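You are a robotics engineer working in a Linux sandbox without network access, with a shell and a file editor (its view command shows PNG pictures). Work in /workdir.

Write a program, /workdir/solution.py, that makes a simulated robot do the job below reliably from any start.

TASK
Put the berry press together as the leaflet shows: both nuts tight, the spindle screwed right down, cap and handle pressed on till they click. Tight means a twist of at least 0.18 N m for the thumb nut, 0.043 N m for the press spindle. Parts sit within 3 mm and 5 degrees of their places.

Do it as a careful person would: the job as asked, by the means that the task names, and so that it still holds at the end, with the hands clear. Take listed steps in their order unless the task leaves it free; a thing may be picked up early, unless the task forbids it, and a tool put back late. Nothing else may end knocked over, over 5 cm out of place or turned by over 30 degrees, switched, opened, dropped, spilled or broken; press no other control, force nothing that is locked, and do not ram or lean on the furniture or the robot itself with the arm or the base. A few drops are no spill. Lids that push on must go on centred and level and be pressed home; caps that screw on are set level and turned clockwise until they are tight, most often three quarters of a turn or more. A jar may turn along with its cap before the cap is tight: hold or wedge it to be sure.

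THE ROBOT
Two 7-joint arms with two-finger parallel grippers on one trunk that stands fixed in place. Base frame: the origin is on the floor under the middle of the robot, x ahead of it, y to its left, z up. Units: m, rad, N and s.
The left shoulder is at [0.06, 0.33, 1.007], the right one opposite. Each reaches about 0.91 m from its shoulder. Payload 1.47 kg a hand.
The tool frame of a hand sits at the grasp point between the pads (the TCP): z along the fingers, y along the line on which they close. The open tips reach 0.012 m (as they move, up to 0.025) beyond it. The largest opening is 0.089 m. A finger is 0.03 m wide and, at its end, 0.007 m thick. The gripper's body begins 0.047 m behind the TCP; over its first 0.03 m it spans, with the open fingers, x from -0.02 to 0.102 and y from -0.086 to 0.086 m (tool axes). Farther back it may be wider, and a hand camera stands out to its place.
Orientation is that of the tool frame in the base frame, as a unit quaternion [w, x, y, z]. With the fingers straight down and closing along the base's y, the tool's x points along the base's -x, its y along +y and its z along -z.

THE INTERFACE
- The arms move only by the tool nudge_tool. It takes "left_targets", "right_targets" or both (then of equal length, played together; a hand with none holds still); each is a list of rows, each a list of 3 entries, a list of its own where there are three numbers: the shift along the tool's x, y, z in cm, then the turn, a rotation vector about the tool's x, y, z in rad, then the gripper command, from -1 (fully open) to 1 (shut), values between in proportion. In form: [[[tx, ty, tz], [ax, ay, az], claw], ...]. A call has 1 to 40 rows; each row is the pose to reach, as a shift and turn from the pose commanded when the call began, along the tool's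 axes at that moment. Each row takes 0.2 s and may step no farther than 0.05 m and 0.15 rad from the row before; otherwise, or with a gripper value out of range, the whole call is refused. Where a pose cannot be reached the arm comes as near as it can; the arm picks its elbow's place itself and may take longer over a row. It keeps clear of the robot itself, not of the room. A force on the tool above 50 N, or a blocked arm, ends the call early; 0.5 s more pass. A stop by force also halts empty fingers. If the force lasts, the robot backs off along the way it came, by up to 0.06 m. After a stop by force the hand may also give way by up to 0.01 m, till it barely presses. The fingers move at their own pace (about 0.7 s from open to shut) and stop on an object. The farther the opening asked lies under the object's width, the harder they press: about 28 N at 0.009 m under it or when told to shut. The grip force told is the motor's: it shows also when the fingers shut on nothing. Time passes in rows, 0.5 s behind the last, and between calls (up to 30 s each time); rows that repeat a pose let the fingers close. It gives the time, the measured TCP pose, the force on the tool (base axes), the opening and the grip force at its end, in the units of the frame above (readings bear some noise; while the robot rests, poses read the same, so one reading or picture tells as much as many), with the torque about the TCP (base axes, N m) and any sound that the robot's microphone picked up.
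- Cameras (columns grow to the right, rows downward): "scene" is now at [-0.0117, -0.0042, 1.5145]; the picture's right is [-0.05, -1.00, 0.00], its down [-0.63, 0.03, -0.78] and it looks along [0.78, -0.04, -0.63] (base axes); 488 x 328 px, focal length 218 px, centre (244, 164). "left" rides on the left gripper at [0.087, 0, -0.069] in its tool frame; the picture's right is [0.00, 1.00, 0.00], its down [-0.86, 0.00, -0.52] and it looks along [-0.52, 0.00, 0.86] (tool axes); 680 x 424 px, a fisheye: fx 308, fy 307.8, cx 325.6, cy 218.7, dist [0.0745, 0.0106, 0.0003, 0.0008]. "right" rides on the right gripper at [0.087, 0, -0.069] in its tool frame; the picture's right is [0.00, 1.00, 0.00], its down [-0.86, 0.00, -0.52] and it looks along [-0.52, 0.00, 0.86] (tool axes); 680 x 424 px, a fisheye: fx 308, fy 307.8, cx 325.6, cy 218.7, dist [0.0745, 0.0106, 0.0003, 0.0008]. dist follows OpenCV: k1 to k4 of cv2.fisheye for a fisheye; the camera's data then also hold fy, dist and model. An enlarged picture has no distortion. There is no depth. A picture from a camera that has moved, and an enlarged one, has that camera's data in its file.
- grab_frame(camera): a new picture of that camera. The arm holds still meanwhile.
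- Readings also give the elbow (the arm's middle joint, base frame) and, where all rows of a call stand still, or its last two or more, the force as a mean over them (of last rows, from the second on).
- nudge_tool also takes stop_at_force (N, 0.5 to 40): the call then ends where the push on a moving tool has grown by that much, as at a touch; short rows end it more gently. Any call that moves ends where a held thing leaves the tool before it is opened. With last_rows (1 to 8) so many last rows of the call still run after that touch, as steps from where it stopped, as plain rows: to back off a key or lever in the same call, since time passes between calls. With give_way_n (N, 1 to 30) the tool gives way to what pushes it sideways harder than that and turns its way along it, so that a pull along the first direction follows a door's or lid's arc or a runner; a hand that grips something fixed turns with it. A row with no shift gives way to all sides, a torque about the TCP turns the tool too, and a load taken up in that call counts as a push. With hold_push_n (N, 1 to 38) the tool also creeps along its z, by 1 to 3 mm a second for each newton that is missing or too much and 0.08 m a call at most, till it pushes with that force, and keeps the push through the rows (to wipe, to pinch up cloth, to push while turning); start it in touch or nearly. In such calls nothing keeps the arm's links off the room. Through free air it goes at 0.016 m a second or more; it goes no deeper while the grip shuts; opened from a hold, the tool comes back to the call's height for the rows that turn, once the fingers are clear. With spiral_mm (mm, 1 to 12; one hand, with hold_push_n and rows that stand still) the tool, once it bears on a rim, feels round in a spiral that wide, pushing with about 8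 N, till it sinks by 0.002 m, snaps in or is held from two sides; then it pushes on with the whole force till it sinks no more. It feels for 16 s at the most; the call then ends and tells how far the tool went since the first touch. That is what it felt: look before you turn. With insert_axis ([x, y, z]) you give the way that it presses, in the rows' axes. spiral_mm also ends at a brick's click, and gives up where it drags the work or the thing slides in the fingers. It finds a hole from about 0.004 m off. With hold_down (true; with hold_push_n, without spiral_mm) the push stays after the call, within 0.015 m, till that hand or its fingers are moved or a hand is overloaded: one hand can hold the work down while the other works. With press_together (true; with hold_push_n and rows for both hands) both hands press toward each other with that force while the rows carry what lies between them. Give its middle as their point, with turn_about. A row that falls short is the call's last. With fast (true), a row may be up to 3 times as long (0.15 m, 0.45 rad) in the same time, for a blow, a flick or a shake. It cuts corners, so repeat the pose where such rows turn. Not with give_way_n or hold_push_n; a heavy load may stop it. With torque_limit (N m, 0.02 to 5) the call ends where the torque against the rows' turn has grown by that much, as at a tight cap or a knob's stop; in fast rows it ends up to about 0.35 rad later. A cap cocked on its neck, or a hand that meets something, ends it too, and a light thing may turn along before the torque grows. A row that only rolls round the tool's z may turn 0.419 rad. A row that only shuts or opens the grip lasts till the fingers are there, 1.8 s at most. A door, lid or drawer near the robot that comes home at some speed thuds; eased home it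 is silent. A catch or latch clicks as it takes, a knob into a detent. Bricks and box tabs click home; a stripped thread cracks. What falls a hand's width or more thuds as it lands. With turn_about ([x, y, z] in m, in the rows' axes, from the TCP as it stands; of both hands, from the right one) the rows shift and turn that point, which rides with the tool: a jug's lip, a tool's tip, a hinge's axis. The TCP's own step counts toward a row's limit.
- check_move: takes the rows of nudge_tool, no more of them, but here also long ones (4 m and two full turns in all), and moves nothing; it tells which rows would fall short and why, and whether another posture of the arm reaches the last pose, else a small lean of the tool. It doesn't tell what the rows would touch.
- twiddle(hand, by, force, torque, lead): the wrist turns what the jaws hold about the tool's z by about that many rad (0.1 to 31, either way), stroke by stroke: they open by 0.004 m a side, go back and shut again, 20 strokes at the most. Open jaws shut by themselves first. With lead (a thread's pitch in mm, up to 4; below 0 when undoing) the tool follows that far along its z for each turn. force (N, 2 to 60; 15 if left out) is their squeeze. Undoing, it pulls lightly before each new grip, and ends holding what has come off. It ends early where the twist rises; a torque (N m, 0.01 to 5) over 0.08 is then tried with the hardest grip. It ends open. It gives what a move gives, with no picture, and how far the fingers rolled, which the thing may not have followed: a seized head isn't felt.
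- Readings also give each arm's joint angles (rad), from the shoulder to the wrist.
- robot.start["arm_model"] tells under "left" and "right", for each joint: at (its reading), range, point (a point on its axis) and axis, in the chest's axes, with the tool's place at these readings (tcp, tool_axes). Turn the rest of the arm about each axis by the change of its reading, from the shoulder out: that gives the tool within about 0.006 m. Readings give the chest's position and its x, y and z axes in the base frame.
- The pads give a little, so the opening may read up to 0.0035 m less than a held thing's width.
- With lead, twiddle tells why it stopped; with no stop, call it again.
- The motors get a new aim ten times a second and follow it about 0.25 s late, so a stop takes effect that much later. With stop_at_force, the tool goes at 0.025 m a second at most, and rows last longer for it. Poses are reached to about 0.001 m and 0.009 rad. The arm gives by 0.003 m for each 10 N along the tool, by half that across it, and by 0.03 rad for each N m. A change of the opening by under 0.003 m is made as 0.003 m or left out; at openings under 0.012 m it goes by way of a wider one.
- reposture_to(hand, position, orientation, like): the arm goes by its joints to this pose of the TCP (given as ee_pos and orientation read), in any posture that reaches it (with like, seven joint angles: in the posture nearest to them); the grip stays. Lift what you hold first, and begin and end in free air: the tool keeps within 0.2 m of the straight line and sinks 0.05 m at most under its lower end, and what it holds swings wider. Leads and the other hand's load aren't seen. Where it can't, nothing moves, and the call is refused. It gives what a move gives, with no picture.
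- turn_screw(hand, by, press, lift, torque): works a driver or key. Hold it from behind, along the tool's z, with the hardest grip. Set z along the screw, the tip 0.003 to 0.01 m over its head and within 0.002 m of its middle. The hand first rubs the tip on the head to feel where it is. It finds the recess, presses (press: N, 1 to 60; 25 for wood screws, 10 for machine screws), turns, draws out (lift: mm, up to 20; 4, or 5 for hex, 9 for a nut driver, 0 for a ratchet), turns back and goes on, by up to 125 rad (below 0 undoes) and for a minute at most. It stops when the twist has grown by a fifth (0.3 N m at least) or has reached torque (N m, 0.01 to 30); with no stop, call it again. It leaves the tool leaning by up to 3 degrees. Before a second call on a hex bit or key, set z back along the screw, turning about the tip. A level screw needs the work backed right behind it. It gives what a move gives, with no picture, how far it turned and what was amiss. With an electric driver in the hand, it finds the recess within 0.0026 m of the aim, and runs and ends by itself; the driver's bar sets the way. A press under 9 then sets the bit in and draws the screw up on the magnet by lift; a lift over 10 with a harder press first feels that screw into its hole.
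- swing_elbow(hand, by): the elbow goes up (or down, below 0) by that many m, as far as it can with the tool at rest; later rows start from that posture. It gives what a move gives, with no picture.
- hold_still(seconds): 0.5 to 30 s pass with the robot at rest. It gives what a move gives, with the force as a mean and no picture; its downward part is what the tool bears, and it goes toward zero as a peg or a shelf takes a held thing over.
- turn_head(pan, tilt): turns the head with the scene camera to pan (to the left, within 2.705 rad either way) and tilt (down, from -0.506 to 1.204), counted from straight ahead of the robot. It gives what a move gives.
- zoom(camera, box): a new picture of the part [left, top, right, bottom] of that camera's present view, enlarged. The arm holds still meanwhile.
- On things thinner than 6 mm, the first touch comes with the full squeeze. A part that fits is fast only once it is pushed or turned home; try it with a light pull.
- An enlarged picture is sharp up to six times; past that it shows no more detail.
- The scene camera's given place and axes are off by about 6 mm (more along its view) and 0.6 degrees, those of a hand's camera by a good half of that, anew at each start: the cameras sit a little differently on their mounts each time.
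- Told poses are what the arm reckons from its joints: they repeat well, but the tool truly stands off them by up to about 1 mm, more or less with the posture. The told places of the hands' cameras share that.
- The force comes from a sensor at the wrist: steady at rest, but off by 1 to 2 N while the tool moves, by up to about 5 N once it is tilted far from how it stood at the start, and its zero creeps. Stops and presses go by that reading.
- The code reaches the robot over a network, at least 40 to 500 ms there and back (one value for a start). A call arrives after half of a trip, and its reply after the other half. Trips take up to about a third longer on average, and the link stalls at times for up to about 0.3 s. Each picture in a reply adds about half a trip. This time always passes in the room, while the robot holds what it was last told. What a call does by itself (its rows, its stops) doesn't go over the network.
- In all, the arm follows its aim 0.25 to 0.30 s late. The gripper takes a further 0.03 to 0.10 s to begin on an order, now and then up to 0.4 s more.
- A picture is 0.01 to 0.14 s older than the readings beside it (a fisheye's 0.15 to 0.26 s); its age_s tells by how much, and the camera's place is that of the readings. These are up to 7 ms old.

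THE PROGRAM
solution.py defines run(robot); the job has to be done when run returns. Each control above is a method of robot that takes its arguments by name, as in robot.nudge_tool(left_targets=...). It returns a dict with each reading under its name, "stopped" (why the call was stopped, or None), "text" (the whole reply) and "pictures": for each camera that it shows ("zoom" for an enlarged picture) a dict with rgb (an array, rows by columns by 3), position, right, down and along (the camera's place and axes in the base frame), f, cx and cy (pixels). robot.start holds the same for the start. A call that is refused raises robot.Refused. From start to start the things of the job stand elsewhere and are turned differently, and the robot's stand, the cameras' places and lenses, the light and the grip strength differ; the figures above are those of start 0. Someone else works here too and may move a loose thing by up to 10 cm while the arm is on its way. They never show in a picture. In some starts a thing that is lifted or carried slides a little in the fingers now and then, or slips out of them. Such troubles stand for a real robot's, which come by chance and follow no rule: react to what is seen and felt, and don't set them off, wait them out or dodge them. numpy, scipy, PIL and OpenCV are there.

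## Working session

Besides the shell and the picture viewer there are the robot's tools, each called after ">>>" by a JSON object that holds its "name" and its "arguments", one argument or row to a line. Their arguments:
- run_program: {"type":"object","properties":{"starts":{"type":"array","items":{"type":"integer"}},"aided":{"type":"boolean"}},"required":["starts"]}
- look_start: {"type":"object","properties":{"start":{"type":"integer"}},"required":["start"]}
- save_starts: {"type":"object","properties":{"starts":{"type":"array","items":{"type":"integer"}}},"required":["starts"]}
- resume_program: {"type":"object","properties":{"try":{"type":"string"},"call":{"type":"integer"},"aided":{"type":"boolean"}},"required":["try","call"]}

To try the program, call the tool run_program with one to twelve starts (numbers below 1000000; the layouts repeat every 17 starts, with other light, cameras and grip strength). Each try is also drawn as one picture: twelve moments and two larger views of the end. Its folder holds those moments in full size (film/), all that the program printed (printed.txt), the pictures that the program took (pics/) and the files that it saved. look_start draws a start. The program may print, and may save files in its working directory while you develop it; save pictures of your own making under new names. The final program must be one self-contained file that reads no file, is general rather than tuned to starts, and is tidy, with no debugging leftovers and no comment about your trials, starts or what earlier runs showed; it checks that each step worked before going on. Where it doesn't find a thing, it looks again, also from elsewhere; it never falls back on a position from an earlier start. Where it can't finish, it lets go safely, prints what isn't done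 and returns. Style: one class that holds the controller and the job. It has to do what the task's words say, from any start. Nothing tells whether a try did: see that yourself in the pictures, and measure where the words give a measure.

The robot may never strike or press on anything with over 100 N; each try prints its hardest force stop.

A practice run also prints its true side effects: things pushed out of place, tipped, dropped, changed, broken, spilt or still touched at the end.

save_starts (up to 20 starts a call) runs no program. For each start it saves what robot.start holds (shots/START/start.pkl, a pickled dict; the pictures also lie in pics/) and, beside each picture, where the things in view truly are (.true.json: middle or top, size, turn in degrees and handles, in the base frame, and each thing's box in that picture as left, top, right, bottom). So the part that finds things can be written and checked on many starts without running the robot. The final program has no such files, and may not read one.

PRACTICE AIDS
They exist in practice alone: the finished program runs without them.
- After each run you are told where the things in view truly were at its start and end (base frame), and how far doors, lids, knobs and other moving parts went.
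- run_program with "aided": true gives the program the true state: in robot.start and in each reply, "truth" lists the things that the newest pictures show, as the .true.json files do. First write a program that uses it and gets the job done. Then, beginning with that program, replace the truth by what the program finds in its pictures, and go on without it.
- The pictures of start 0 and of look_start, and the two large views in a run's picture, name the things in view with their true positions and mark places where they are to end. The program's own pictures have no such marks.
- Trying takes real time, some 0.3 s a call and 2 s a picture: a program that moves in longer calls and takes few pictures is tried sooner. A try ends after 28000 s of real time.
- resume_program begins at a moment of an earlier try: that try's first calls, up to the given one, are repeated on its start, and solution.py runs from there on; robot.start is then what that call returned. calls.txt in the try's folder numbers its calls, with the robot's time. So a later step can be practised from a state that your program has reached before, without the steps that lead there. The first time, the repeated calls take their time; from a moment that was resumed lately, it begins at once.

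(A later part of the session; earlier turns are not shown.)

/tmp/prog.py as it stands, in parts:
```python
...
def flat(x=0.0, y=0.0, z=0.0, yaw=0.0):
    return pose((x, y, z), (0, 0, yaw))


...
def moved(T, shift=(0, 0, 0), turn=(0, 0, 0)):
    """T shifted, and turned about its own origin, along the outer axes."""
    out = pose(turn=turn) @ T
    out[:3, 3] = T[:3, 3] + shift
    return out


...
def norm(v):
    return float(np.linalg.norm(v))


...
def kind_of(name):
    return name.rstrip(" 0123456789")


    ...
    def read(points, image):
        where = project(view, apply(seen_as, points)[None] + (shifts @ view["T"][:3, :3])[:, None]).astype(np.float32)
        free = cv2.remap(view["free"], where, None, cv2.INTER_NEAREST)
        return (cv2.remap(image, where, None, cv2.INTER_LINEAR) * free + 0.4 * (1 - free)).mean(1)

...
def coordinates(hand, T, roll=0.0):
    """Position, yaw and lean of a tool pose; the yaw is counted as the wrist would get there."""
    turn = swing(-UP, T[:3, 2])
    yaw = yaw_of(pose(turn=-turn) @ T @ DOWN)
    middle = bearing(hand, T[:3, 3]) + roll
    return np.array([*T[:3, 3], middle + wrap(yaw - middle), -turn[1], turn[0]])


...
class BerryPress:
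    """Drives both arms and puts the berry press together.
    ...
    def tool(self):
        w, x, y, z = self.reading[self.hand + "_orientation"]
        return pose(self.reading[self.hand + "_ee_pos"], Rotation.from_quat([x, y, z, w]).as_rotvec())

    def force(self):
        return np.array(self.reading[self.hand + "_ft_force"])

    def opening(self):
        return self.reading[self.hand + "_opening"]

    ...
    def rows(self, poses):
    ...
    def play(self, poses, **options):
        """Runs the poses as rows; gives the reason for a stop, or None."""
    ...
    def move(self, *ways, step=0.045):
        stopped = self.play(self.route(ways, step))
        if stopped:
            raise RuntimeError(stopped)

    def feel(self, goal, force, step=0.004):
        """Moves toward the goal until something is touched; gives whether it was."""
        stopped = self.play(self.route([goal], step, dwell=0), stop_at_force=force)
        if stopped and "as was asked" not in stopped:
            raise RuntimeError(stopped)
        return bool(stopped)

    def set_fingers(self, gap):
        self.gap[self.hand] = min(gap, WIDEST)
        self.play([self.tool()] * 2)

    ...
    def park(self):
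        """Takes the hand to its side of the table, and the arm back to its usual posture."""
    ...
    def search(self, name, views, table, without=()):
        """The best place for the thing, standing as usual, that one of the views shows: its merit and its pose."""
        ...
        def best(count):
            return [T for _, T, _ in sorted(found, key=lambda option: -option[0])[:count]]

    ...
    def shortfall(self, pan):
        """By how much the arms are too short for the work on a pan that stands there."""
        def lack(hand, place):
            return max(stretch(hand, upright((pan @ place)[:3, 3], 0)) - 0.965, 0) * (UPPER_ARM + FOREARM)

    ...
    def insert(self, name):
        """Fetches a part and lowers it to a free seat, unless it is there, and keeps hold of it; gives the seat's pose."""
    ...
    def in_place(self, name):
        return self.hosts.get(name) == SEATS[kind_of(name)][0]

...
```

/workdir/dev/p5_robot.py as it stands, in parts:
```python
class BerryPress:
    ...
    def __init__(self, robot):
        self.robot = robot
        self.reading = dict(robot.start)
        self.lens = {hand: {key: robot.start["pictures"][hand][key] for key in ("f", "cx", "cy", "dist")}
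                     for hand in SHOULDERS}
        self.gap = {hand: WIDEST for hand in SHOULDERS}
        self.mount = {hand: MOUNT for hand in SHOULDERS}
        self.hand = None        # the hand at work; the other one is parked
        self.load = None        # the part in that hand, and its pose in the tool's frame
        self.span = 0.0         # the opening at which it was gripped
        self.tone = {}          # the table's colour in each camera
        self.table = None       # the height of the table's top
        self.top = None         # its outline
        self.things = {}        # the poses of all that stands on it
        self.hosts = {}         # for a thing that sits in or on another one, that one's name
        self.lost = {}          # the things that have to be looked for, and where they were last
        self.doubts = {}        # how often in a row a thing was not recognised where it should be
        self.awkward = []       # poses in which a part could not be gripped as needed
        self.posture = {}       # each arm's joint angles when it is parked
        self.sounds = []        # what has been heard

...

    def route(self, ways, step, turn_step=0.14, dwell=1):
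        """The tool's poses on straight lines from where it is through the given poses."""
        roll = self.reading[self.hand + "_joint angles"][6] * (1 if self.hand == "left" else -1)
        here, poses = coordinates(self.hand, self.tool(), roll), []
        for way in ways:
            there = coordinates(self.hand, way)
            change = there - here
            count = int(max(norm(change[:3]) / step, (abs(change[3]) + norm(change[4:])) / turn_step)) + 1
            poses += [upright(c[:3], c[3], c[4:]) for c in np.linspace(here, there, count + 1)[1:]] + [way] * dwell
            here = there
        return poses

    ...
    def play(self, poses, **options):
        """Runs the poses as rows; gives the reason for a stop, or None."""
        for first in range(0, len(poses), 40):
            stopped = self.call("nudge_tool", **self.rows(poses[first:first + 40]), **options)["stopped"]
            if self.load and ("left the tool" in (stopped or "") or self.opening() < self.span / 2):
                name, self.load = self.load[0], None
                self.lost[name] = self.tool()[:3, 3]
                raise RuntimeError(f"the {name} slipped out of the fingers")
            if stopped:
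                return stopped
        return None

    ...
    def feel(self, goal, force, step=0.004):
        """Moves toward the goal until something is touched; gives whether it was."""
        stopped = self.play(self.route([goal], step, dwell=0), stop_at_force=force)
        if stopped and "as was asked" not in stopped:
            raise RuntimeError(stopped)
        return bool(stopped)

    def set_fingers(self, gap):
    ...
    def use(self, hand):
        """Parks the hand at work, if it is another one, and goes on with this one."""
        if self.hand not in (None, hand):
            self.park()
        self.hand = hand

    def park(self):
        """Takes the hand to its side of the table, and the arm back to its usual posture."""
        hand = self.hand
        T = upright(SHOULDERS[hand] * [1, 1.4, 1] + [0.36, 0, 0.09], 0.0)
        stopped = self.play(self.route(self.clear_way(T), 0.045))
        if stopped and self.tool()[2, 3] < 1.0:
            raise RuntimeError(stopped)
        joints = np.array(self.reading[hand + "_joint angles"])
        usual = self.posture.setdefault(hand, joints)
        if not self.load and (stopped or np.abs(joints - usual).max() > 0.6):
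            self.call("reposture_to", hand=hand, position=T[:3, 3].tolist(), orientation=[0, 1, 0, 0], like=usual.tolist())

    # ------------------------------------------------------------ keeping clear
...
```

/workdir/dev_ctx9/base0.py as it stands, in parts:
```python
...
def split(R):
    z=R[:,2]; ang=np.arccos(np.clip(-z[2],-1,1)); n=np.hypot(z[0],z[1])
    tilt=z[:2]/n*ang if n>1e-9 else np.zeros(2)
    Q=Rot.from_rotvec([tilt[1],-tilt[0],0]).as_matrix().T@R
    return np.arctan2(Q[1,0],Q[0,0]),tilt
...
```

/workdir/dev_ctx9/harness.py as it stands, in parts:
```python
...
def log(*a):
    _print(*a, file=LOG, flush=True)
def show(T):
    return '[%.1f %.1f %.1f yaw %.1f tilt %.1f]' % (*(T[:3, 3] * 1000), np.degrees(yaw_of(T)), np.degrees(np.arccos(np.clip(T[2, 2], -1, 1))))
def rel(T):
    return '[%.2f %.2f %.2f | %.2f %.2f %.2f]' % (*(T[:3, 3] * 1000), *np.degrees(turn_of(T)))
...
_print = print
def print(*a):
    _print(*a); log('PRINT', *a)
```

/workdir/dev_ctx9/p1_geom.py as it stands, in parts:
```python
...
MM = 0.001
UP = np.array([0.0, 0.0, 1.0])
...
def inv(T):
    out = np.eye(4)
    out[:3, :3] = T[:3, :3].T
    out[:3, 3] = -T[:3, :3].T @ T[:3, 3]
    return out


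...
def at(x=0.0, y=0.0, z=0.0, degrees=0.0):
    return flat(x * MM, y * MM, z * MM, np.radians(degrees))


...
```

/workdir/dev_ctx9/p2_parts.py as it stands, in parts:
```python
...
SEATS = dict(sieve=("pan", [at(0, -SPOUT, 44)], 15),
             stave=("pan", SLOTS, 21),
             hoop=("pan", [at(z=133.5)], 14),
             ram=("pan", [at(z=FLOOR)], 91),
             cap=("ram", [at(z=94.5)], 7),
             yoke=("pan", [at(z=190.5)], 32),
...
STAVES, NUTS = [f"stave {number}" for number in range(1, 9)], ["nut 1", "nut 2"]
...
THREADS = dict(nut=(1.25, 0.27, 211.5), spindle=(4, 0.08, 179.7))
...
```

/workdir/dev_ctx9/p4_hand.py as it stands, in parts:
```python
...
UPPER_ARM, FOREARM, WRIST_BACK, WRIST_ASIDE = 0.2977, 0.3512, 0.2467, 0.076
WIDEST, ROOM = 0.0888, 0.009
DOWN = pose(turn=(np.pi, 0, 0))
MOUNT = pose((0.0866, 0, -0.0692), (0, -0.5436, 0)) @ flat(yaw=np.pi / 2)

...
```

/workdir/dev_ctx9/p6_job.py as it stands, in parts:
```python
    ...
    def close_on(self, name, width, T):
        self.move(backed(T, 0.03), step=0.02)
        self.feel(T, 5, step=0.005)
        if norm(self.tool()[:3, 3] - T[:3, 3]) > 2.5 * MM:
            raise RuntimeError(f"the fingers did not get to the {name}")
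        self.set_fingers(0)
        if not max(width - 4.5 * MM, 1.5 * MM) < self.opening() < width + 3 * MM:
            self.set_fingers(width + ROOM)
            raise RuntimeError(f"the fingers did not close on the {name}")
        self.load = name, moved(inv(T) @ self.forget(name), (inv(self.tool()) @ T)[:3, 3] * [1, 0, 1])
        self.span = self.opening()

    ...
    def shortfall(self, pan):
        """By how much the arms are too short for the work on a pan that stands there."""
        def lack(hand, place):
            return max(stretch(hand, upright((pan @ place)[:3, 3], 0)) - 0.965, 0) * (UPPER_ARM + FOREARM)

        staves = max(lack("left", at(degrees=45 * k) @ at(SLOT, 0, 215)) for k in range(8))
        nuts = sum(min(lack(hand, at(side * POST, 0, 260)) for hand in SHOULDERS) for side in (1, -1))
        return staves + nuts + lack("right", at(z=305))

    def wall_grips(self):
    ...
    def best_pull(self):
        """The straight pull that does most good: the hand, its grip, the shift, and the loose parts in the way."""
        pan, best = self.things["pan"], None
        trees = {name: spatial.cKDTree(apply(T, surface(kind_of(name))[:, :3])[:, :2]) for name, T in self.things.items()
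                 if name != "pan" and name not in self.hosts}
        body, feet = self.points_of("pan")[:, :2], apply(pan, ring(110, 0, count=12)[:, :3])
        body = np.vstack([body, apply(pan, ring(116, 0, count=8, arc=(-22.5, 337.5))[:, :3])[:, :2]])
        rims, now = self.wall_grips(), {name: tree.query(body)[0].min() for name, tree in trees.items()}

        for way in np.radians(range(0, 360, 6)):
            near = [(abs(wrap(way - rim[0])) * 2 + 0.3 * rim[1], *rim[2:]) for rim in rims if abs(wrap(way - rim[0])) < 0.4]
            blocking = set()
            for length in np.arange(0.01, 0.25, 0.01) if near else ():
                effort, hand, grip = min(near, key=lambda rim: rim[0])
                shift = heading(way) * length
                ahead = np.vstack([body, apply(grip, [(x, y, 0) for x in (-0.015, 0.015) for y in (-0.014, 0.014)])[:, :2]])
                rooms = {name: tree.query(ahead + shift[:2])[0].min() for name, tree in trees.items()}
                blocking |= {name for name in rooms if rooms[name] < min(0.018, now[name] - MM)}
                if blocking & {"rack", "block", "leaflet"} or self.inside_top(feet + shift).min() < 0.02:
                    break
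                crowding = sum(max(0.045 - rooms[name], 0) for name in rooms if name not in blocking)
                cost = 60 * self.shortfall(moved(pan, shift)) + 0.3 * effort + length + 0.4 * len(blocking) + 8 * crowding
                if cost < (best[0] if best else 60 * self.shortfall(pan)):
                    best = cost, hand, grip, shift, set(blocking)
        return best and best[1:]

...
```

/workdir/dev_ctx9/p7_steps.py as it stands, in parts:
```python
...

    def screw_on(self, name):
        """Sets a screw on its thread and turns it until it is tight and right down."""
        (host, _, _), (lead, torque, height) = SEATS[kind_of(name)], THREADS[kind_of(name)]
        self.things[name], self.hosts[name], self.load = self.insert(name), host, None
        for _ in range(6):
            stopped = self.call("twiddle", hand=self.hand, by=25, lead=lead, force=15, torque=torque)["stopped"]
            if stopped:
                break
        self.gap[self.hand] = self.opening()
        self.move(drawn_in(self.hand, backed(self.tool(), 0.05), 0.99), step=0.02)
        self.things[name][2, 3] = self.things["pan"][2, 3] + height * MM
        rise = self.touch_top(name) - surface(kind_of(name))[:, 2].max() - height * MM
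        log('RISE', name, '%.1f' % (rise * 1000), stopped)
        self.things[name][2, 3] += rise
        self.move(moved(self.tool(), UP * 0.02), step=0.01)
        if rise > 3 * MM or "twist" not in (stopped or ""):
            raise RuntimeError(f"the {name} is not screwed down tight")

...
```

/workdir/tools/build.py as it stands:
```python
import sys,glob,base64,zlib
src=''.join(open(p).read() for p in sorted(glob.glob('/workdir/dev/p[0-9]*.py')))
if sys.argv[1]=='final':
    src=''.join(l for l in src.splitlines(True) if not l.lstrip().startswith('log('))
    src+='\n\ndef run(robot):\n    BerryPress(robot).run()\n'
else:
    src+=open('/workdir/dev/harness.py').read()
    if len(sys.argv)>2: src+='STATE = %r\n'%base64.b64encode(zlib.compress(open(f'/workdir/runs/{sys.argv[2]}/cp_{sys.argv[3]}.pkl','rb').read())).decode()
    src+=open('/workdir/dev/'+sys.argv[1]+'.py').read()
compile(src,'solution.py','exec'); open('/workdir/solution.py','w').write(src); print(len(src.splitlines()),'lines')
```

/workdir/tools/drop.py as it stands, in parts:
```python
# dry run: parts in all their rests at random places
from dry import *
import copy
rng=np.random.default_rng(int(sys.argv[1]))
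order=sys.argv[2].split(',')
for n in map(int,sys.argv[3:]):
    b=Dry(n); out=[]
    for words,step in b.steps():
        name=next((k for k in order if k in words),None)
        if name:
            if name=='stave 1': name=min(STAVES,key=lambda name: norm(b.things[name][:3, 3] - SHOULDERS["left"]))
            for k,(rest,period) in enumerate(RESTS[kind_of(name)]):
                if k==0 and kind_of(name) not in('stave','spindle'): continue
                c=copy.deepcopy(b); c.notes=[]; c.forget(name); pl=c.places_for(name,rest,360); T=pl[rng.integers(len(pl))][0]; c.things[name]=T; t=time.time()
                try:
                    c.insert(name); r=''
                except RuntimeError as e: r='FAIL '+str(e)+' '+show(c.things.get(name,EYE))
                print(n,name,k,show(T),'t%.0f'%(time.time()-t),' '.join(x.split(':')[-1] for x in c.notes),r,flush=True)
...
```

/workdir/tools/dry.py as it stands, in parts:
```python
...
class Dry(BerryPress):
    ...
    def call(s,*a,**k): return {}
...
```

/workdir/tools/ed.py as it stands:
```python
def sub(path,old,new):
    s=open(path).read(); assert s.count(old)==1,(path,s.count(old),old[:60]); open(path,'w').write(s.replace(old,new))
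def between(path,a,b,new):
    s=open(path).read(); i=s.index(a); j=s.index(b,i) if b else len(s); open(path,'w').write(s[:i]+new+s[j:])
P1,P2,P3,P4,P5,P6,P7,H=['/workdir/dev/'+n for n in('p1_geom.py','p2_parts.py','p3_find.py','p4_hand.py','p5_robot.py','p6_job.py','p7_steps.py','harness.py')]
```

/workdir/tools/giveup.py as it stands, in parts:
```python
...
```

>>> {"name": "resume_program", "arguments": {
  "try": "029_start101",
  "call": 312
}}

```text
start 101: the program ran to its end; ended at 872 s after 12 calls; force stops 0; side effects: press nut2 is still touched; picture: runs/036_start101/film.png
truly, at the start (base frame, m): press pan middle [0.591, -0.028, 0.851], turned -84.0 degrees; spout sieve middle [0.751, -0.154, 0.76], turned -46.0 degrees; oak stave middle [0.628, 0.314, 0.793], turned -96.0 degrees; oak stave middle [0.622, 0.262, 0.793], turned -96.0 degrees; oak stave middle [0.617, 0.21, 0.793], turned -96.0 degrees; oak stave middle [0.611, 0.159, 0.793], turned -96.0 degrees; oak stave middle [0.688, 0.307, 0.793], turned -96.0 degrees; oak stave middle [0.682, 0.256, 0.793], turned -96.0 degrees; oak stave middle [0.677, 0.204, 0.793], turned -96.0 degrees; oak stave middle [0.671, 0.152, 0.793], turned -96.0 degrees; basket hoop middle [0.476, 0.228, 0.754], turned -148.0 degrees; press ram middle [0.456, 0.421, 0.791], turned 153.0 degrees; press yoke middle [0.693, -0.291, 0.753], turned -87.0 degrees; thrust cap middle [0.419, -0.232, 0.746], turned -144.0 degrees; thumb nut middle [0.589, -0.352, 0.748], turned 4.0 degrees; thumb nut middle [0.454, -0.392, 0.748], turned -31.0 degrees
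truly, at the end (base frame, m): press pan middle [0.536, -0.009, 0.851], turned -83.0 degrees; spout sieve middle [0.451, -0.018, 0.804], turned -24.0 degrees; oak stave middle [0.534, -0.06, 0.839], turned 164.0 degrees; oak stave middle [0.564, 0.046, 0.839], turned -16.0 degrees; oak stave middle [0.597, 0.02, 0.839], turned -61.0 degrees; oak stave middle [0.522, 0.041, 0.839], turned 29.0 degrees; oak stave middle [0.497, 0.008, 0.839], turned 74.0 degrees; oak stave middle [0.576, -0.055, 0.839], turned 29.0 degrees; oak stave middle [0.501, -0.034, 0.839], turned 119.0 degrees; basket hoop middle [0.55, -0.008, 0.887], turned -171.0 degrees; press ram middle [0.55, -0.008, 0.863], turned 99.0 degrees; press yoke middle [0.55, -0.007, 0.943], turned 97.0 degrees; thrust cap middle [0.55, -0.008, 0.912], turned -122.0 degrees; thumb nut middle [0.561, -0.107, 0.958], turned 31.0 degrees; thumb nut middle [0.54, 0.094, 0.97], turned -124.0 degrees; press spindle middle [0.644, -0.22, 0.751], turned 43.0 degrees
turn [539.5, 92.7, 989.1] [-1.2, -0.5, 0.3] [0.05, -0.16, -0.01] q7 0.85  
pull [539.4, 92.8, 991.5] [-1.1, -0.8, 0.4] [0.09, -0.16, -0.01] q7 0.85  
down [539.8, 92.6, 988.4] [-1.0, -1.1, 0.1] [0.09, -0.13, -0.01] q7 0.85 stopped in row 4 
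turn [539.6, 92.9, 989.5] [-0.5, -2.0, 0.9] [0.02, -0.15, -0.01] q7 1.52  
pull [540.0, 93.6, 991.9] [-1.2, -0.4, 0.3] [0.05, -0.18, -0.01] q7 1.51  
down [539.9, 93.0, 989.5] [-1.1, -1.1, 0.6] [0.05, -0.12, -0.01] q7 1.51 stopped in row 4 
turn [539.7, 93.0, 990.0] [-0.9, -1.0, 0.1] [0.14, -0.13, -0.01] q7 2.18  
pull [539.7, 93.2, 993.1] [-1.1, -0.4, 0.1] [0.04, -0.14, -0.01] q7 2.18  
down [539.7, 92.9, 990.0] [-1.2, -0.9, 0.2] [0.04, -0.14, -0.01] q7 2.18 stopped in row 4 
turn [539.5, 92.8, 990.3] [-1.0, -0.9, 1.1] [0.06, -0.1, -0.01] q7 2.85  
pull [539.5, 92.7, 993.4] [-1.0, -0.7, 0.4] [0.09, -0.13, -0.02] q7 2.85  
down [539.3, 92.5, 989.9] [-1.6, -0.8, 0.4] [0.04, -0.15, -0.01] q7 2.85 stopped in row 4
```

```bash
cd /workdir && cat > dev/e16.py <<'EOF'
def run(robot):
    b = BerryPress.__new__(BerryPress); b.robot = robot; b.reading = dict(robot.start); b.sounds = []; b.hand = "right"; b.gap = dict(right=0); b.load = None
    out = []
    def note(tag):
        out.append('%s %s F%s' % (tag, ' '.join('%.1f' % v for v in (b.tool()[:3, 3] - C) * 1000), ' '.join('%.0f' % v for v in b.force())))
    C = np.array([0.5385, 0.0922, 0.986]); T0 = b.tool(); T0[:3, 3] = C
    def spin(angle, **k):
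        T = b.tool(); n = int(abs(angle) / 0.14) + 1
        return b.play([T @ flat(z=angle * i / n * 1.25 * MM / 6.283, yaw=angle * i / n) for i in range(1, n + 1)], **k)
    b.move(moved(b.tool(), UP * 0.012), step=0.003)
    for off in (0, 0), (1.2, 0.8), (-1.2, -0.8), (0, 1.8), (0, -1.8), (1.8, 0), (-1.8, 0):
        T = moved(T0, np.array([*off, 0]) * MM)
        b.move(moved(T, UP * 0.012), step=0.01)
        b.feel(moved(T, -UP * 0.008), 4, step=0.002); note('feel')
        s = spin(2.6, hold_push_n=5, give_way_n=1.5); note('spin' + (' STOP' if s else ''))
        z = b.tool(); held = b.feel(moved(z, UP * 0.005), 5, step=0.001); note('pull %s' % held)
        if held:
            spin(-2.6); note('back'); b.feel(moved(b.tool(), UP * 0.012), 12, step=0.002); note('up')
        else:
            b.move(moved(b.tool(), UP * 0.008))
        _print(off, ' | '.join(out), [s for s in b.sounds if s]); out.clear(); b.sounds = []
        if b.tool()[2, 3] < C[2] + 0.007: break
EOF
python3 tools/build.py e16
```

```text
2120 lines
```

>>> {"name": "resume_program", "arguments": {
  "try": "029_start101",
  "call": 312
}}

```text
start 101: the program ran to its end; ended at 867 s after 6 calls; force stops 0; side effects: press nut2 is still touched; picture: runs/037_start101/film.png
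truly, at the start (base frame, m): press pan middle [0.591, -0.028, 0.851], turned -84.0 degrees; spout sieve middle [0.751, -0.154, 0.76], turned -46.0 degrees; oak stave middle [0.628, 0.314, 0.793], turned -96.0 degrees; oak stave middle [0.622, 0.262, 0.793], turned -96.0 degrees; oak stave middle [0.617, 0.21, 0.793], turned -96.0 degrees; oak stave middle [0.611, 0.159, 0.793], turned -96.0 degrees; oak stave middle [0.688, 0.307, 0.793], turned -96.0 degrees; oak stave middle [0.682, 0.256, 0.793], turned -96.0 degrees; oak stave middle [0.677, 0.204, 0.793], turned -96.0 degrees; oak stave middle [0.671, 0.152, 0.793], turned -96.0 degrees; basket hoop middle [0.476, 0.228, 0.754], turned -148.0 degrees; press ram middle [0.456, 0.421, 0.791], turned 153.0 degrees; press yoke middle [0.693, -0.291, 0.753], turned -87.0 degrees; thrust cap middle [0.419, -0.232, 0.746], turned -144.0 degrees; thumb nut middle [0.589, -0.352, 0.748], turned 4.0 degrees; thumb nut middle [0.454, -0.392, 0.748], turned -31.0 degrees
truly, at the end (base frame, m): press pan middle [0.536, -0.009, 0.851], turned -83.0 degrees; spout sieve middle [0.451, -0.018, 0.804], turned -24.0 degrees; oak stave middle [0.534, -0.06, 0.839], turned 164.0 degrees; oak stave middle [0.564, 0.046, 0.839], turned -16.0 degrees; oak stave middle [0.597, 0.02, 0.839], turned -61.0 degrees; oak stave middle [0.522, 0.041, 0.839], turned 29.0 degrees; oak stave middle [0.496, 0.008, 0.839], turned 74.0 degrees; oak stave middle [0.576, -0.055, 0.839], turned 29.0 degrees; oak stave middle [0.501, -0.034, 0.839], turned 119.0 degrees; basket hoop middle [0.55, -0.008, 0.887], turned -171.0 degrees; press ram middle [0.55, -0.008, 0.863], turned 99.0 degrees; press yoke middle [0.55, -0.007, 0.943], turned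 97.0 degrees; thrust cap middle [0.55, -0.008, 0.912], turned -122.0 degrees; thumb nut middle [0.561, -0.106, 0.958], turned 31.0 degrees; thumb nut middle [0.538, 0.092, 0.965], turned -112.0 degrees; press spindle middle [0.644, -0.22, 0.751], turned 43.0 degrees
(0, 0) feel 0.7 0.7 -0.2 F-1 -0 0 | spin -0.6 -1.2 -1.0 F-1 -2 6 | pull False -0.6 -1.2 -1.0 F-0 -0 -1 []
```

```bash
cd /workdir && cat runs/037_start101/log.txt | cut -c1-250
```

```text
  #1 t=855 nudge_tool right n=6  pos [539.6, 93.1, 1000.6] F [-1.1, -0.6, 0.3] M [0.06, -0.16, -0.01] op 29.9 q 0.5 0.7 0.3 1.1 -0.2 1.5 0.2
  #2 t=856 nudge_tool right n=2  pos [538.7, 92.1, 998.7] F [-0.9, -0.5, 0.1] M [0.05, -0.12, -0.01] op 29.9 q 0.5 0.7 0.3 1.1 -0.2 1.5 0.2
  #3 t=859 nudge_tool right n=11 {'stop_at_force': 4} pos [539.2, 92.9, 985.8] F [-1.1, -0.3, 0.5] M [0.09, -0.17, -0.01] op 29.9 q 0.5 0.7 0.3 1.1 -0.2 1.4 0.2 STOP row 8 (right hand): asked
  #4 t=864 nudge_tool right n=19 {'hold_push_n': 5, 'give_way_n': 1.5} pos [537.9, 91.0, 985.0] F [-1.4, -1.7, 5.8] M [0.01, -0.03, 0.0] op 29.9 q 0.8 0.6 -0.1 1.1 0.1 1.4 2.7
  #5 t=866 nudge_tool right n=6 {'stop_at_force': 5} pos [537.9, 91.0, 985.0] F [-0.4, -0.4, -1.4] M [0.08, -0.13, -0.04] op 29.9 q 0.8 0.6 -0.1 1.1 0.1 1.4 2.7
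  #6 t=867 nudge_tool right n=2  pos [538.0, 91.1, 985.1] F [1.7, 1.4, -12.8] M [0.16, -0.2, -0.01] op 29.9 q 0.8 0.6 -0.1 1.1 0.1 1.4 2.7
```

```bash
cd /workdir && python3 - <<'EOF'
s=open('dev/e16.py').read()
s=s.replace("held = b.feel(moved(z, UP * 0.005), 5, step=0.001); note('pull %s' % held)","stop = b.feel(moved(z, UP * 0.014), 5, step=0.002); held = (b.tool() - z)[2, 3] < 0.003; note('pull %s %s' % (stop, held))")
s=s.replace("spin(-2.6); note('back'); b.feel(moved(b.tool(), UP * 0.012), 12, step=0.002); note('up')","spin(-3.4); note('back'); b.feel(moved(b.tool(), UP * 0.016), 12, step=0.002); note('up')")
s=s.replace("b.move(moved(T, UP * 0.012), step=0.01)","b.move(moved(T, UP * 0.014), step=0.01)")
open('dev/e16.py','w').write(s)
EOF
python3 tools/build.py e16
```

```text
2120 lines
```

>>> {"name": "resume_program", "arguments": {
  "try": "029_start101",
  "call": 312
}}

```text
start 101: the program ran to its end; ended at 996 s after 43 calls; force stops 0; side effects: press nut2 is still touched; picture: runs/038_start101/film.png
truly, at the start (base frame, m): press pan middle [0.591, -0.028, 0.851], turned -84.0 degrees; spout sieve middle [0.751, -0.154, 0.76], turned -46.0 degrees; oak stave middle [0.628, 0.314, 0.793], turned -96.0 degrees; oak stave middle [0.622, 0.262, 0.793], turned -96.0 degrees; oak stave middle [0.617, 0.21, 0.793], turned -96.0 degrees; oak stave middle [0.611, 0.159, 0.793], turned -96.0 degrees; oak stave middle [0.688, 0.307, 0.793], turned -96.0 degrees; oak stave middle [0.682, 0.256, 0.793], turned -96.0 degrees; oak stave middle [0.677, 0.204, 0.793], turned -96.0 degrees; oak stave middle [0.671, 0.152, 0.793], turned -96.0 degrees; basket hoop middle [0.476, 0.228, 0.754], turned -148.0 degrees; press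 ram middle [0.456, 0.421, 0.791], turned 153.0 degrees; press yoke middle [0.693, -0.291, 0.753], turned -87.0 degrees; thrust cap middle [0.419, -0.232, 0.746], turned -144.0 degrees; thumb nut middle [0.589, -0.352, 0.748], turned 4.0 degrees; thumb nut middle [0.454, -0.392, 0.748], turned -31.0 degrees
truly, at the end (base frame, m): press pan middle [0.536, -0.008, 0.851], turned -83.0 degrees; spout sieve middle [0.45, -0.018, 0.804], turned -24.0 degrees; oak stave middle [0.534, -0.06, 0.839], turned 164.0 degrees; oak stave middle [0.563, 0.046, 0.839], turned -16.0 degrees; oak stave middle [0.597, 0.021, 0.839], turned -60.0 degrees; oak stave middle [0.522, 0.041, 0.839], turned 30.0 degrees; oak stave middle [0.496, 0.008, 0.839], turned 75.0 degrees; oak stave middle [0.576, -0.055, 0.839], turned 29.0 degrees; oak stave middle [0.602, -0.022, 0.839], turned 75.0 degrees; oak stave middle [0.501, -0.034, 0.839], turned 119.0 degrees; basket hoop middle [0.55, -0.008, 0.887], turned -170.0 degrees; press ram middle [0.549, -0.008, 0.863], turned 100.0 degrees; press yoke middle [0.55, -0.007, 0.943], turned 97.0 degrees; thrust cap middle [0.549, -0.008, 0.912], turned -122.0 degrees; thumb nut middle [0.561, -0.106, 0.958], turned 31.0 degrees; thumb nut middle [0.537, 0.091, 0.982], turned 85.0 degrees
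(0, 0) feel 0.5 0.7 -0.2 F-1 -0 0 | spin -0.8 -1.3 -0.9 F-2 -2 4 | pull True True -0.8 -1.3 -0.9 F-1 -1 -1 | back -0.5 0.5 0.6 F4 5 -0 | up -1.0 -0.7 16.3 F-1 -0 0 []
(1.2, 0.8) feel 0.3 0.7 -0.3 F-1 -1 1 | spin -0.9 -1.2 -1.0 F-2 -1 4 | pull True True -0.9 -1.2 -1.0 F-1 -1 -1 | back -0.5 0.5 0.6 F1 3 0 | up -0.2 -1.2 15.7 F-1 -1 0 []
(-1.2, -0.8) feel -0.5 -0.2 2.7 F-1 -0 0 | spin -1.2 -0.7 -1.3 F-1 -1 4 | pull True True -1.1 -0.6 -1.3 F-2 -1 -1 | back -1.0 0.4 -0.4 F0 4 0 | up -1.1 -0.8 15.4 F-1 -1 0 []
(0, 1.8) feel 0.3 0.9 1.8 F-1 -1 0 | spin -1.1 -1.1 -1.6 F-2 -1 4 | pull True True -1.0 -1.1 -1.6 F-1 -1 -1 | back -0.9 0.5 0.3 F2 4 -0 | up -1.2 -0.7 15.0 F-1 -0 0 []
(0, -1.8) feel -0.3 -0.6 2.5 F-0 2 1 | spin -1.0 -0.8 -1.5 F-2 0 4 | pull True True -1.0 -0.8 -1.5 F-2 -0 -1 | back -0.8 0.3 0.3 F1 2 1 | up -1.2 0.0 15.5 F-1 -1 0 []
(1.8, 0) feel 1.4 -0.1 2.7 F-2 -1 0 | spin -1.1 -1.0 -1.6 F-2 -0 5 | pull True True -1.1 -1.0 -1.6 F-1 -0 0 | back -0.7 0.7 -0.3 F0 3 -1 | up -1.3 -1.4 14.9 F-1 -1 0 []
(-1.8, 0) feel -1.1 0.1 2.1 F0 -0 0 | spin -1.3 -0.7 -1.5 F-1 -2 5 | pull True True -1.3 -0.7 -1.5 F-1 -2 -1 | back -0.8 0.5 -0.7 F0 2 0 | up -0.8 -0.5 14.8 F-1 -1 -0 []
```

```bash
cd /workdir && cat > /tmp/t.py <<'EOF'
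import re,glob,numpy as np
Q=[];parks={'left':[],'right':[]};rep=[]
for f in sorted(glob.glob('/workdir/runs/02[57]*/log.txt')+glob.glob('/workdir/runs/030*/log.txt')):
    q=None
    for l in open(f):
        m=re.match(r'  #(\d+) t=\d+ (\w+) (left|right) .*pos \[([^]]*)\].* q ((?:-?\d\.\d ?){7})',l)
        if m:
            q=np.array(m[5].split(),float);p=np.array(m[4].split(','),float)
            if abs(p[0]-420)<5 and abs(abs(p[1])-462)<5: parks[m[3]].append(q)
            if m[2]=='reposture_to': rep.append((re.search(r"'like': \[([^]]*)",l)[1][:22],q[:3]))
        if l.startswith('> take') and q is not None: Q.append(q)
Q=np.abs(np.array(Q)); print(len(Q)); 
for t in 0.8,1.0,1.2,1.5,2: print(t,(Q[:,0]>t).mean().round(2),(Q[:,2]>t).mean().round(2))
for h,p in parks.items():
    p=np.array(p); print(h,len(p),np.percentile(p[:,2],[0,5,25,50,75,95,100]),p[np.abs(p[:,2]).argmin()])
print(len(rep),rep[:4])
EOF
tools/py /tmp/t.py
```

```text
525
0.8 0.13 0.07
1.0 0.08 0.05
1.2 0.05 0.04
1.5 0.03 0.03
2 0.02 0.0
left 111 [-0.9  -0.9  -0.55 -0.2  -0.2   0.15  2.3 ] [-0.3 -0.3 -0.   2.  -0.   1.5 -0.3]
right 200 [-0.9 -0.7 -0.4 -0.3 -0.1  0.3  2.3] [-0.4 -0.3  0.   2.   0.   1.5 -0.4]
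38 [('0.237, -0.365, -0.473,', array([ 0.2, -0.4, -0.5])), ('0.237, -0.365, -0.473,', array([ 0.2, -0.4, -0.5])), ('0.494, -0.429, -0.663,', array([ 0.5, -0.4, -0.6])), ('0.106, -0.342, -0.368,', array([ 0.1, -0.3, -0.4]))]
```

```bash
cd /workdir && cat > /tmp/p.py <<'EOF'
from ed import *
sub(P4,'''WIDEST, ROOM = 0.0888, 0.009
''','''WIDEST, ROOM = 0.0888, 0.009
EASY_POSTURE = [-0.35, -0.3, 0.0, 2.0, 0.0, 1.5, -0.35]     # joint angles of a parked arm with its elbow straight up
''')
sub(P5,'''        self.posture = {}       # each arm's joint angles when it is parked
''','')
sub(P5,'''    def route(self, ways, step, turn_step=0.14, dwell=1):
        """The tool's poses on straight lines from where it is through the given poses."""
        roll = self.reading[self.hand + "_joint angles"][6] * (1 if self.hand == "left" else -1)
        here, poses = coordinates(self.hand, self.tool(), roll), []
''','''    def joints(self):
        return np.array(self.reading[self.hand + "_joint angles"])

    def roll(self):
        """How far the wrist is rolled from its middle, counterclockwise as seen from above."""
        return self.joints()[6] * (1 if self.hand == "left" else -1)

    def route(self, ways, step, turn_step=0.14, dwell=1):
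        """The tool's poses on straight lines from where it is through the given poses."""
        here, poses = coordinates(self.hand, self.tool(), self.roll()), []
''')
sub(P5,'''        """Runs the poses as rows; gives the reason for a stop, or None."""
        for first in range(0, len(poses), 40):
            stopped = self.call("nudge_tool", **self.rows(poses[first:first + 40]), **options)["stopped"]
''','''        """Runs the poses as rows; gives the reason why they ended early, or None."""
        for first in range(0, len(poses), 40):
            reply = self.call("nudge_tool", **self.rows(poses[first:first + 40]), **options)
            stopped = reply["stopped"] or ("the pose is out of reach" if "out of reach" in reply["text"] else None)
''')
sub(P5,'''        stopped = self.play(self.route([goal], step, dwell=0), stop_at_force=force)
        if stopped and "as was asked" not in stopped:
            raise RuntimeError(stopped)
        return bool(stopped)
''','''        stopped = self.play(self.route([goal], step, dwell=0), stop_at_force=force) or ""
        if stopped and "as was asked" not in stopped and "out of reach" not in stopped:
            raise RuntimeError(stopped)
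        return "as was asked" in stopped
''')
sub(P5,'''        """Parks the hand at work, if it is another one, and goes on with this one."""
        if self.hand not in (None, hand):
            self.park()
''','''        """Goes on with this hand. The one at work is parked first if it is the other, or wound round its shoulder."""
        if self.hand and (self.hand != hand or not self.load and np.abs(self.joints()[[0, 2]]).max() > 1.3):
            self.park()
''')
sub(P5,'''and the arm back to its usual posture."""''','''and the arm back to an easy posture."""''')
sub(P5,'''        joints = np.array(self.reading[hand + "_joint angles"])
        usual = self.posture.setdefault(hand, joints)
        if not self.load and (stopped or np.abs(joints - usual).max() > 0.6):
            self.call("reposture_to", hand=hand, position=T[:3, 3].tolist(), orientation=[0, 1, 0, 0], like=usual.tolist())
''','''        if not self.load and (stopped or np.abs(self.joints() - EASY_POSTURE).max() > 0.7):
            self.call("reposture_to", hand=hand, position=T[:3, 3].tolist(), orientation=[0, 1, 0, 0], like=EASY_POSTURE)
''')
sub(P6,'''        if norm(self.tool()[:3, 3] - T[:3, 3]) > 2.5 * MM:
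            raise RuntimeError(f"the fingers did not get to the {name}")
        self.set_fingers(0)
        if not max(width - 4.5 * MM, 1.5 * MM) < self.opening() < width + 3 * MM:
            self.set_fingers(width + ROOM)
            raise RuntimeError(f"the fingers did not close on the {name}")
''','''        arrived = norm(self.tool()[:3, 3] - T[:3, 3]) < 2.5 * MM
        if arrived:
            self.set_fingers(0)
        if not (arrived and max(width - 4.5 * MM, 1.5 * MM) < self.opening() < width + 3 * MM):
            self.lost[name] = self.things[name][:3, 3]
            self.set_fingers(width + ROOM)
            raise RuntimeError(f"the fingers did not close on the {name}")
''')
sub(P6,'''        return staves + nuts + lack("right", at(z=305))
''','''        return max(staves + nuts + lack("right", at(z=305)) - 4 * MM, 0)
''')
sub(P7,'''    def screw_on(self, name):
        """Sets a screw on its thread and turns it until it is tight and right down."""
        (host, _, _), (lead, torque, height) = SEATS[kind_of(name)], THREADS[kind_of(name)]
        self.things[name], self.hosts[name], self.load = self.insert(name), host, None
''','''    def catch_thread(self, name, lead):
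        """Turns the part in the hand under a light, yielding push, and tries with a light pull whether it has caught."""
        turns = np.arange(0.14, min(2.65, 2.9 + self.roll()), 0.14)
        self.play([self.tool() @ flat(z=lead * MM * turn / (2 * np.pi), yaw=turn) for turn in turns],
                  hold_push_n=5, give_way_n=1.5, torque_limit=0.2)
        before = self.tool()
        self.feel(moved(before, UP * 0.014), 5, step=0.002)
        log('CATCH', name, rel(inv(before) @ self.tool()), show(before @ DOWN))
        if (self.tool() - before)[2, 3] > 3 * MM:
            raise RuntimeError(f"the {name} did not catch its thread")

    def screw_on(self, name):
        """Sets a screw on its thread and turns it until it is tight and right down."""
        (host, _, _), (lead, torque, height) = SEATS[kind_of(name)], THREADS[kind_of(name)]
        started, seat = self.in_place(name), self.insert(name)
        if name in NUTS and not started:    # a nut that only sits on its stud falls off when the fingers open
            self.catch_thread(name, lead)
        self.things[name], self.hosts[name], self.load = seat, host, None
''')
EOF
tools/py /tmp/p.py && grep -n "posture\b" dev/p*.py | head; grep -n "CHECKPOINT" runs/030_start101/log.txt | tail -7; grep -n "joint angles\|\"text\"\|'text'" tools/dry.py tools/drop.py tools/giveup.py | cut -c1-200; tools/py tools/dry.py 3 12 2>&1 | tail -4
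```

```text
dev/p5_robot.py:109:        """Takes the hand to its side of the table, and the arm back to an easy posture."""
475:CHECKPOINT 215 put the ram in t=487 cpu 28
527:CHECKPOINT 243 press the cap on t=535 cpu 29
565:CHECKPOINT 259 put the yoke on t=568 cpu 30
608:CHECKPOINT 279 screw nut 1 on t=761 cpu 32
652:CHECKPOINT 300 screw nut 2 on t=959 cpu 34
801:CHECKPOINT 368 screw the spindle down t=1251 cpu 76
851:CHECKPOINT 394 press the handle on t=1304 cpu 77
tools/dry.py:11:        q=list(s.reading[s.hand+'_joint angles']); q[6]=0; s.reading[s.hand+'_joint angles']=q
3 t20 short 0 pull r [-39.  -8.] sieve:l0 hoop:l10 ram:l0 cap:l0 yoke:r0 nut1:r0 nut2:r0 nut2:l0 spindle:r7 TIGHT1@23/26 spindle:r35 TIGHT-2@1/30 spindle:l0 handle:r0
12 t7 short 0 pull l [-110.   49.] sieve:r0 TIGHT2@26/30 TIGHT1@24/28 s2:l20 s1:l20 hoop:l10 ram:l0 cap:r0 yoke:r0 nut1:r0 nut2:r0 nut2:l0 spindle:r0 handle:r0
```

```bash
cd /workdir && cat tools/dry.py | cut -c1-260; tools/py tools/dry.py 0 1 2 4 5 6 7 8 9 10 11 13 14 15 16 2>&1 | cut -c1-200
```

```text
from off import *
import traceback
class Dry(BerryPress):
    def __init__(s,n):
        super().__init__(Fake(n)); s.__dict__.update(pickle.load(open(f'/workdir/v/world{n}.pkl','rb'))); s.hand='left'; s.notes=[]; s.worst=1
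        for k,T in list(s.things.items()):
            if k not in s.hosts: s.note(k,resting(kind_of(k),T,s.table) if k!='pan' else flat(*T[:2,3],s.table,yaw_of(T)))
        for h in SHOULDERS: s.hand=h; s.setp(upright(SHOULDERS[h]*[1,1.4,1]+[0.36,0,0.09],0.0))
    def setp(s,T):
        x,y,z,w=Rotation.from_matrix(T[:3,:3]).as_quat(); s.reading[s.hand+'_ee_pos']=T[:3,3].copy(); s.reading[s.hand+'_orientation']=[w,x,y,z]
        q=list(s.reading[s.hand+'_joint angles']); q[6]=0; s.reading[s.hand+'_joint angles']=q
    def play(s,poses,**o):
        s.setp(poses[-1]); s.reading[s.hand+'_opening']=s.gap[s.hand] or getattr(s,'w',0)
    def travel(s,goal):
        mv=s.move
        def move(*ways,**k):
            cl=s.cloud(); op=s.opening() if s.load else max(s.opening(),s.gap[s.hand]); R=s.route(ways,0.02,0.2,0)
            c=[s.clearance(s.hand,T,op,cl,s.carried()) for T in R]
            if min(c)<min(0.002,c[0]-0.001): s.notes.append('TIGHT%.0f@%d/%d'%(min(c)*1000,np.argmin(c),len(c)))
            mv(*ways,**k)
        s.move=move; super().travel(goal); del s.move
    def grip(s,name,grip,width):
        s.w=width; T=s.things[name]@grip; super().grip(name,grip,width); s.notes.append('%s%s%.0f'%(name.replace('stave ','s').replace(' ','')+':',s.hand[0],np.degrees(np.arccos(min(1,-T[2,2])))))
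    def hand_over(s,grip,width,place):
        name,held=s.load; s.travel(place@inv(held)); g=s.hand; s.load=None; s.park(); s.hand=OTHER[g]; s.setp(place@grip); s.load=name,inv(grip); s.span=s.w=width; s.gap[s.hand]=0; s.reading[s.hand+'_opening']=width
        s.notes.append('PASS%.0f/%.0f'%tuple(np.degrees(np.arccos(-T[2,2])) for T in (place@inv(held),place@grip)))
    def locate(s,name,reach=0): return True
    def check_load(s,held): pass
    def look_for(s,name): del s.lost[name]
    def call(s,*a,**k): return {}
    def confirm(s,name,seat): s.things[name]=seat
    def reaches(s,hand,ways): s.use(hand); return True
    def lower_into(s,host,seat,depth):
        T=s.things[host]@seat@inv(s.load[1]); s.travel(drawn_in(s.hand,moved(T,UP*(depth+0.018)),0.99)); s.move(T)
    def press_on(s,n): s.put_in(n)
    def screw_on(s,n):
        seat=s.insert(n); s.let_go(SEATS[kind_of(n)][0]); s.things[n]=seat; s.things[n][2,3]=s.things['pan'][2,3]+THREADS[kind_of(n)][2]*MM
    def pull_pan(s,hand,grip,shift): s.notes.append('pull %s %s'%(hand[0],(shift[:2]*1000).round())); s.note('pan',moved(s.things['pan'],shift))
    def get_ready(s): pass
if __name__=='__main__':
  for n in map(int,sys.argv[1:]):
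    b=Dry(n); t=time.time()
    try:
        for words,step in b.steps(): step()
    except Exception as e:
        b.notes.append('FAIL '+words+' '+(repr(e) if isinstance(e,RuntimeError) else traceback.format_exc()))
    print(n,'t%.0f'%(time.time()-t),'short %.0f'%(1000*b.shortfall(b.things['pan'])),' '.join(x for x in b.notes if not (x[0]=='s' and x[1].isdigit() and x.endswith('l0'))),flush=True)
0 t18 short 0 sieve:r0 pull r [-119.  -53.] sieve:r0 hoop:l10 ram:l0 cap:r0 yoke:r10 nut1:r0 nut2:r10 nut2:l0 spindle:r15 spindle:r33 spindle:l0 handle:r0
1 t13 short 0 pull l [-38.  12.] sieve:r10 TIGHT2@27/31 hoop:l10 ram:l0 cap:r0 yoke:r0 nut1:r0 nut2:r0 spindle:r7 spindle:r43 spindle:r0 handle:r0
2 t8 short 0 pull r [-55. -24.] sieve:r0 TIGHT2@27/31 hoop:l10 ram:l0 cap:r0 yoke:r0 nut1:r0 nut2:r0 nut2:l0 spindle:l43 spindle:l0 handle:r0
4 t13 short 0 pull r [-20.  22.] sieve:r10 s5:l20 hoop:l10 ram:l0 cap:l0 yoke:r20 yoke:r0 nut1:r0 nut2:r0 nut2:l0 spindle:l23 spindle:l0 handle:r0
5 t10 short 0 pull l [-88.  19.] sieve:r10 TIGHT2@28/32 s6:l20 s5:l20 hoop:l10 ram:l0 cap:r0 yoke:r0 nut1:r0 nut2:r0 spindle:r7 spindle:r33 spindle:r0 handle:r0
6 t5 short 0 pull l [ -3. -10.] sieve:r0 s5:l20 hoop:l10 ram:l0 cap:r0 yoke:r0 nut1:r0 nut2:r0 spindle:r43 spindle:r0 handle:r0
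7 t9 short 0 pull l [-19.   6.] sieve:r0 TIGHT2@26/30 hoop:l10 ram:l0 cap:r0 yoke:r0 nut1:r0 nut2:r0 spindle:r3 spindle:r23 spindle:r0 handle:r0
8 t10 short 0 pull l [-18.   8.] sieve:r0 TIGHT1@28/32 hoop:l10 ram:l0 cap:r0 yoke:r0 nut1:r0 nut2:r0 spindle:r7 spindle:r33 spindle:r0 handle:r0
9 t13 short 0 pull r [-24.  32.] pull l [-4. -9.] sieve:r10 sieve:l0 s8:l20 hoop:l10 ram:l0 cap:l0 yoke:r0 nut1:r0 nut2:r0 nut2:l0 spindle:r7 spindle:r33 spindle:l0 handle:l0
10 t11 short 0 hoop:l10 pull l [-74. -67.] sieve:r0 s1:l20 hoop:l10 ram:l0 cap:l0 yoke:r20 yoke:r0 nut1:r0 nut2:r0 nut2:l0 spindle:r33 spindle:r0 handle:r0
11 t7 short 0 pull r [-38. -12.] sieve:r20 TIGHT1@29/33 hoop:l10 ram:l0 cap:r0 yoke:r0 nut1:r0 nut2:r30 nut2:l0 spindle:r23 spindle:l0 handle:r0
13 t7 short 0 pull l [-120.    0.] sieve:r0 hoop:l10 ram:l0 cap:r0 yoke:r0 nut1:r0 nut2:r0 nut2:l0 spindle:r27 spindle:l0 handle:r0
14 t11 short 7 pull l [-45.  40.] pull l [ -3. -30.] sieve:r0 s3:l40 s2:l40 s4:l10 s1:l10 s1:l20 hoop:l10 ram:l10 cap:r0 yoke:r20 yoke:r0 nut1:r0 nut2:r20 nut2:l0 spindle:r33 spindle:l0 handle:r0
15 t6 short 0 sieve:r0 hoop:l10 ram:l0 cap:l0 yoke:r0 nut1:r0 nut2:r0 spindle:r43 spindle:r0 handle:r0
16 t11 short 0 pull l [-48.  15.] sieve:r0 hoop:l10 ram:l0 cap:l0 yoke:r0 nut1:r0 nut2:r0 spindle:r15 spindle:r33 spindle:r0 handle:r0
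```

```bash
cd /workdir && cat > /tmp/p.py <<'EOF'
from ed import *
sub(P6,'''        return max(staves + nuts + lack("right", at(z=305)) - 4 * MM, 0)
''','''        return staves + nuts + lack("right", at(z=305))
''')
sub(P6,'''(best[0] if best else 60 * self.shortfall(pan))''','''(best[0] if best else 60 * (self.shortfall(pan) - 2 * MM))''')
EOF
tools/py /tmp/p.py; tools/py tools/dry.py 0 1 2 3 4 5 6 7 8 9 10 11 12 13 14 15 16 2>&1 | cut -c1-110;  python3 tools/build.py e11 030_start101 259
```

```text
0 t17 short 0 sieve:r0 pull r [-119.  -53.] sieve:r0 hoop:l10 ram:l0 cap:r0 yoke:r10 nut1:r0 nut2:r10 nut2:l0 
1 t11 short 0 pull l [-49.  10.] sieve:r10 hoop:l10 ram:l0 cap:r0 yoke:r0 nut1:r0 nut2:r0 spindle:r7 spindle:r
2 t7 short 0 pull l [-105.   34.] sieve:r0 hoop:l10 ram:l0 cap:r0 yoke:r0 nut1:r0 nut2:r0 nut2:l0 spindle:l43 
3 t17 short 0 pull r [-49. -10.] sieve:l0 hoop:l10 ram:l0 cap:l0 yoke:r0 nut1:r0 nut2:r0 nut2:l0 spindle:r7 sp
4 t13 short 2 pull r [-27.  30.] sieve:r10 s5:l20 hoop:l10 ram:l0 cap:l0 yoke:r20 yoke:r0 nut1:r0 nut2:r0 nut2
5 t10 short 0 pull l [-98.  21.] sieve:r10 s6:l20 s5:l20 hoop:l10 ram:l0 cap:r0 yoke:r0 nut1:r0 nut2:r0 spindl
6 t5 short 0 pull l [ -6. -19.] sieve:r0 s5:l20 hoop:l10 ram:l0 cap:r0 yoke:r0 nut1:r0 nut2:r0 spindle:r43 spi
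7 t9 short 0 pull l [-29.   9.] sieve:r0 hoop:l10 ram:l0 cap:r0 yoke:r0 nut1:r0 nut2:r0 spindle:r3 spindle:r23
8 t11 short 0 pull r [-46. -20.] sieve:r0 TIGHT2@30/34 s5:l20 hoop:l10 ram:l0 cap:r0 yoke:r0 nut1:r0 nut2:r0 s
9 t9 short 0 spindle:r7 pull l [-37. -82.] sieve:r10 s8:l20 hoop:l10 ram:l0 cap:l0 yoke:r0 nut1:r0 nut2:r0 spi
10 t12 short 0 hoop:l10 pull l [-89. -80.] sieve:r0 s1:l20 hoop:l10 ram:l0 cap:l0 yoke:r20 yoke:r0 nut1:r0 nut
11 t7 short 0 pull r [-48. -15.] sieve:r20 hoop:l10 ram:l0 cap:r0 yoke:r0 nut1:r0 nut2:r30 nut2:l0 spindle:r23
12 t6 short 0 pull l [-119.   53.] sieve:r0 s2:l20 s1:l20 hoop:l10 ram:l0 cap:r0 yoke:r0 nut1:r0 nut2:r0 nut2:
13 t7 short 0 pull l [-120.    0.] sieve:r0 hoop:l10 ram:l0 cap:r0 yoke:r0 nut1:r0 nut2:r0 nut2:l0 spindle:r27
14 t11 short 11 pull l [-45.  40.] pull l [ -3. -30.] sieve:r0 s3:l40 s2:l40 s4:l10 s1:l10 s1:l20 hoop:l10 ram
15 t6 short 0 sieve:r0 hoop:l10 ram:l0 cap:l0 yoke:r0 nut1:r0 nut2:r0 spindle:r43 spindle:r0 handle:r0
16 t11 short 0 pull l [-48.  15.] sieve:r0 hoop:l10 ram:l0 cap:l0 yoke:r0 nut1:r0 nut2:r0 spindle:r15 spindle:
2135 lines
```

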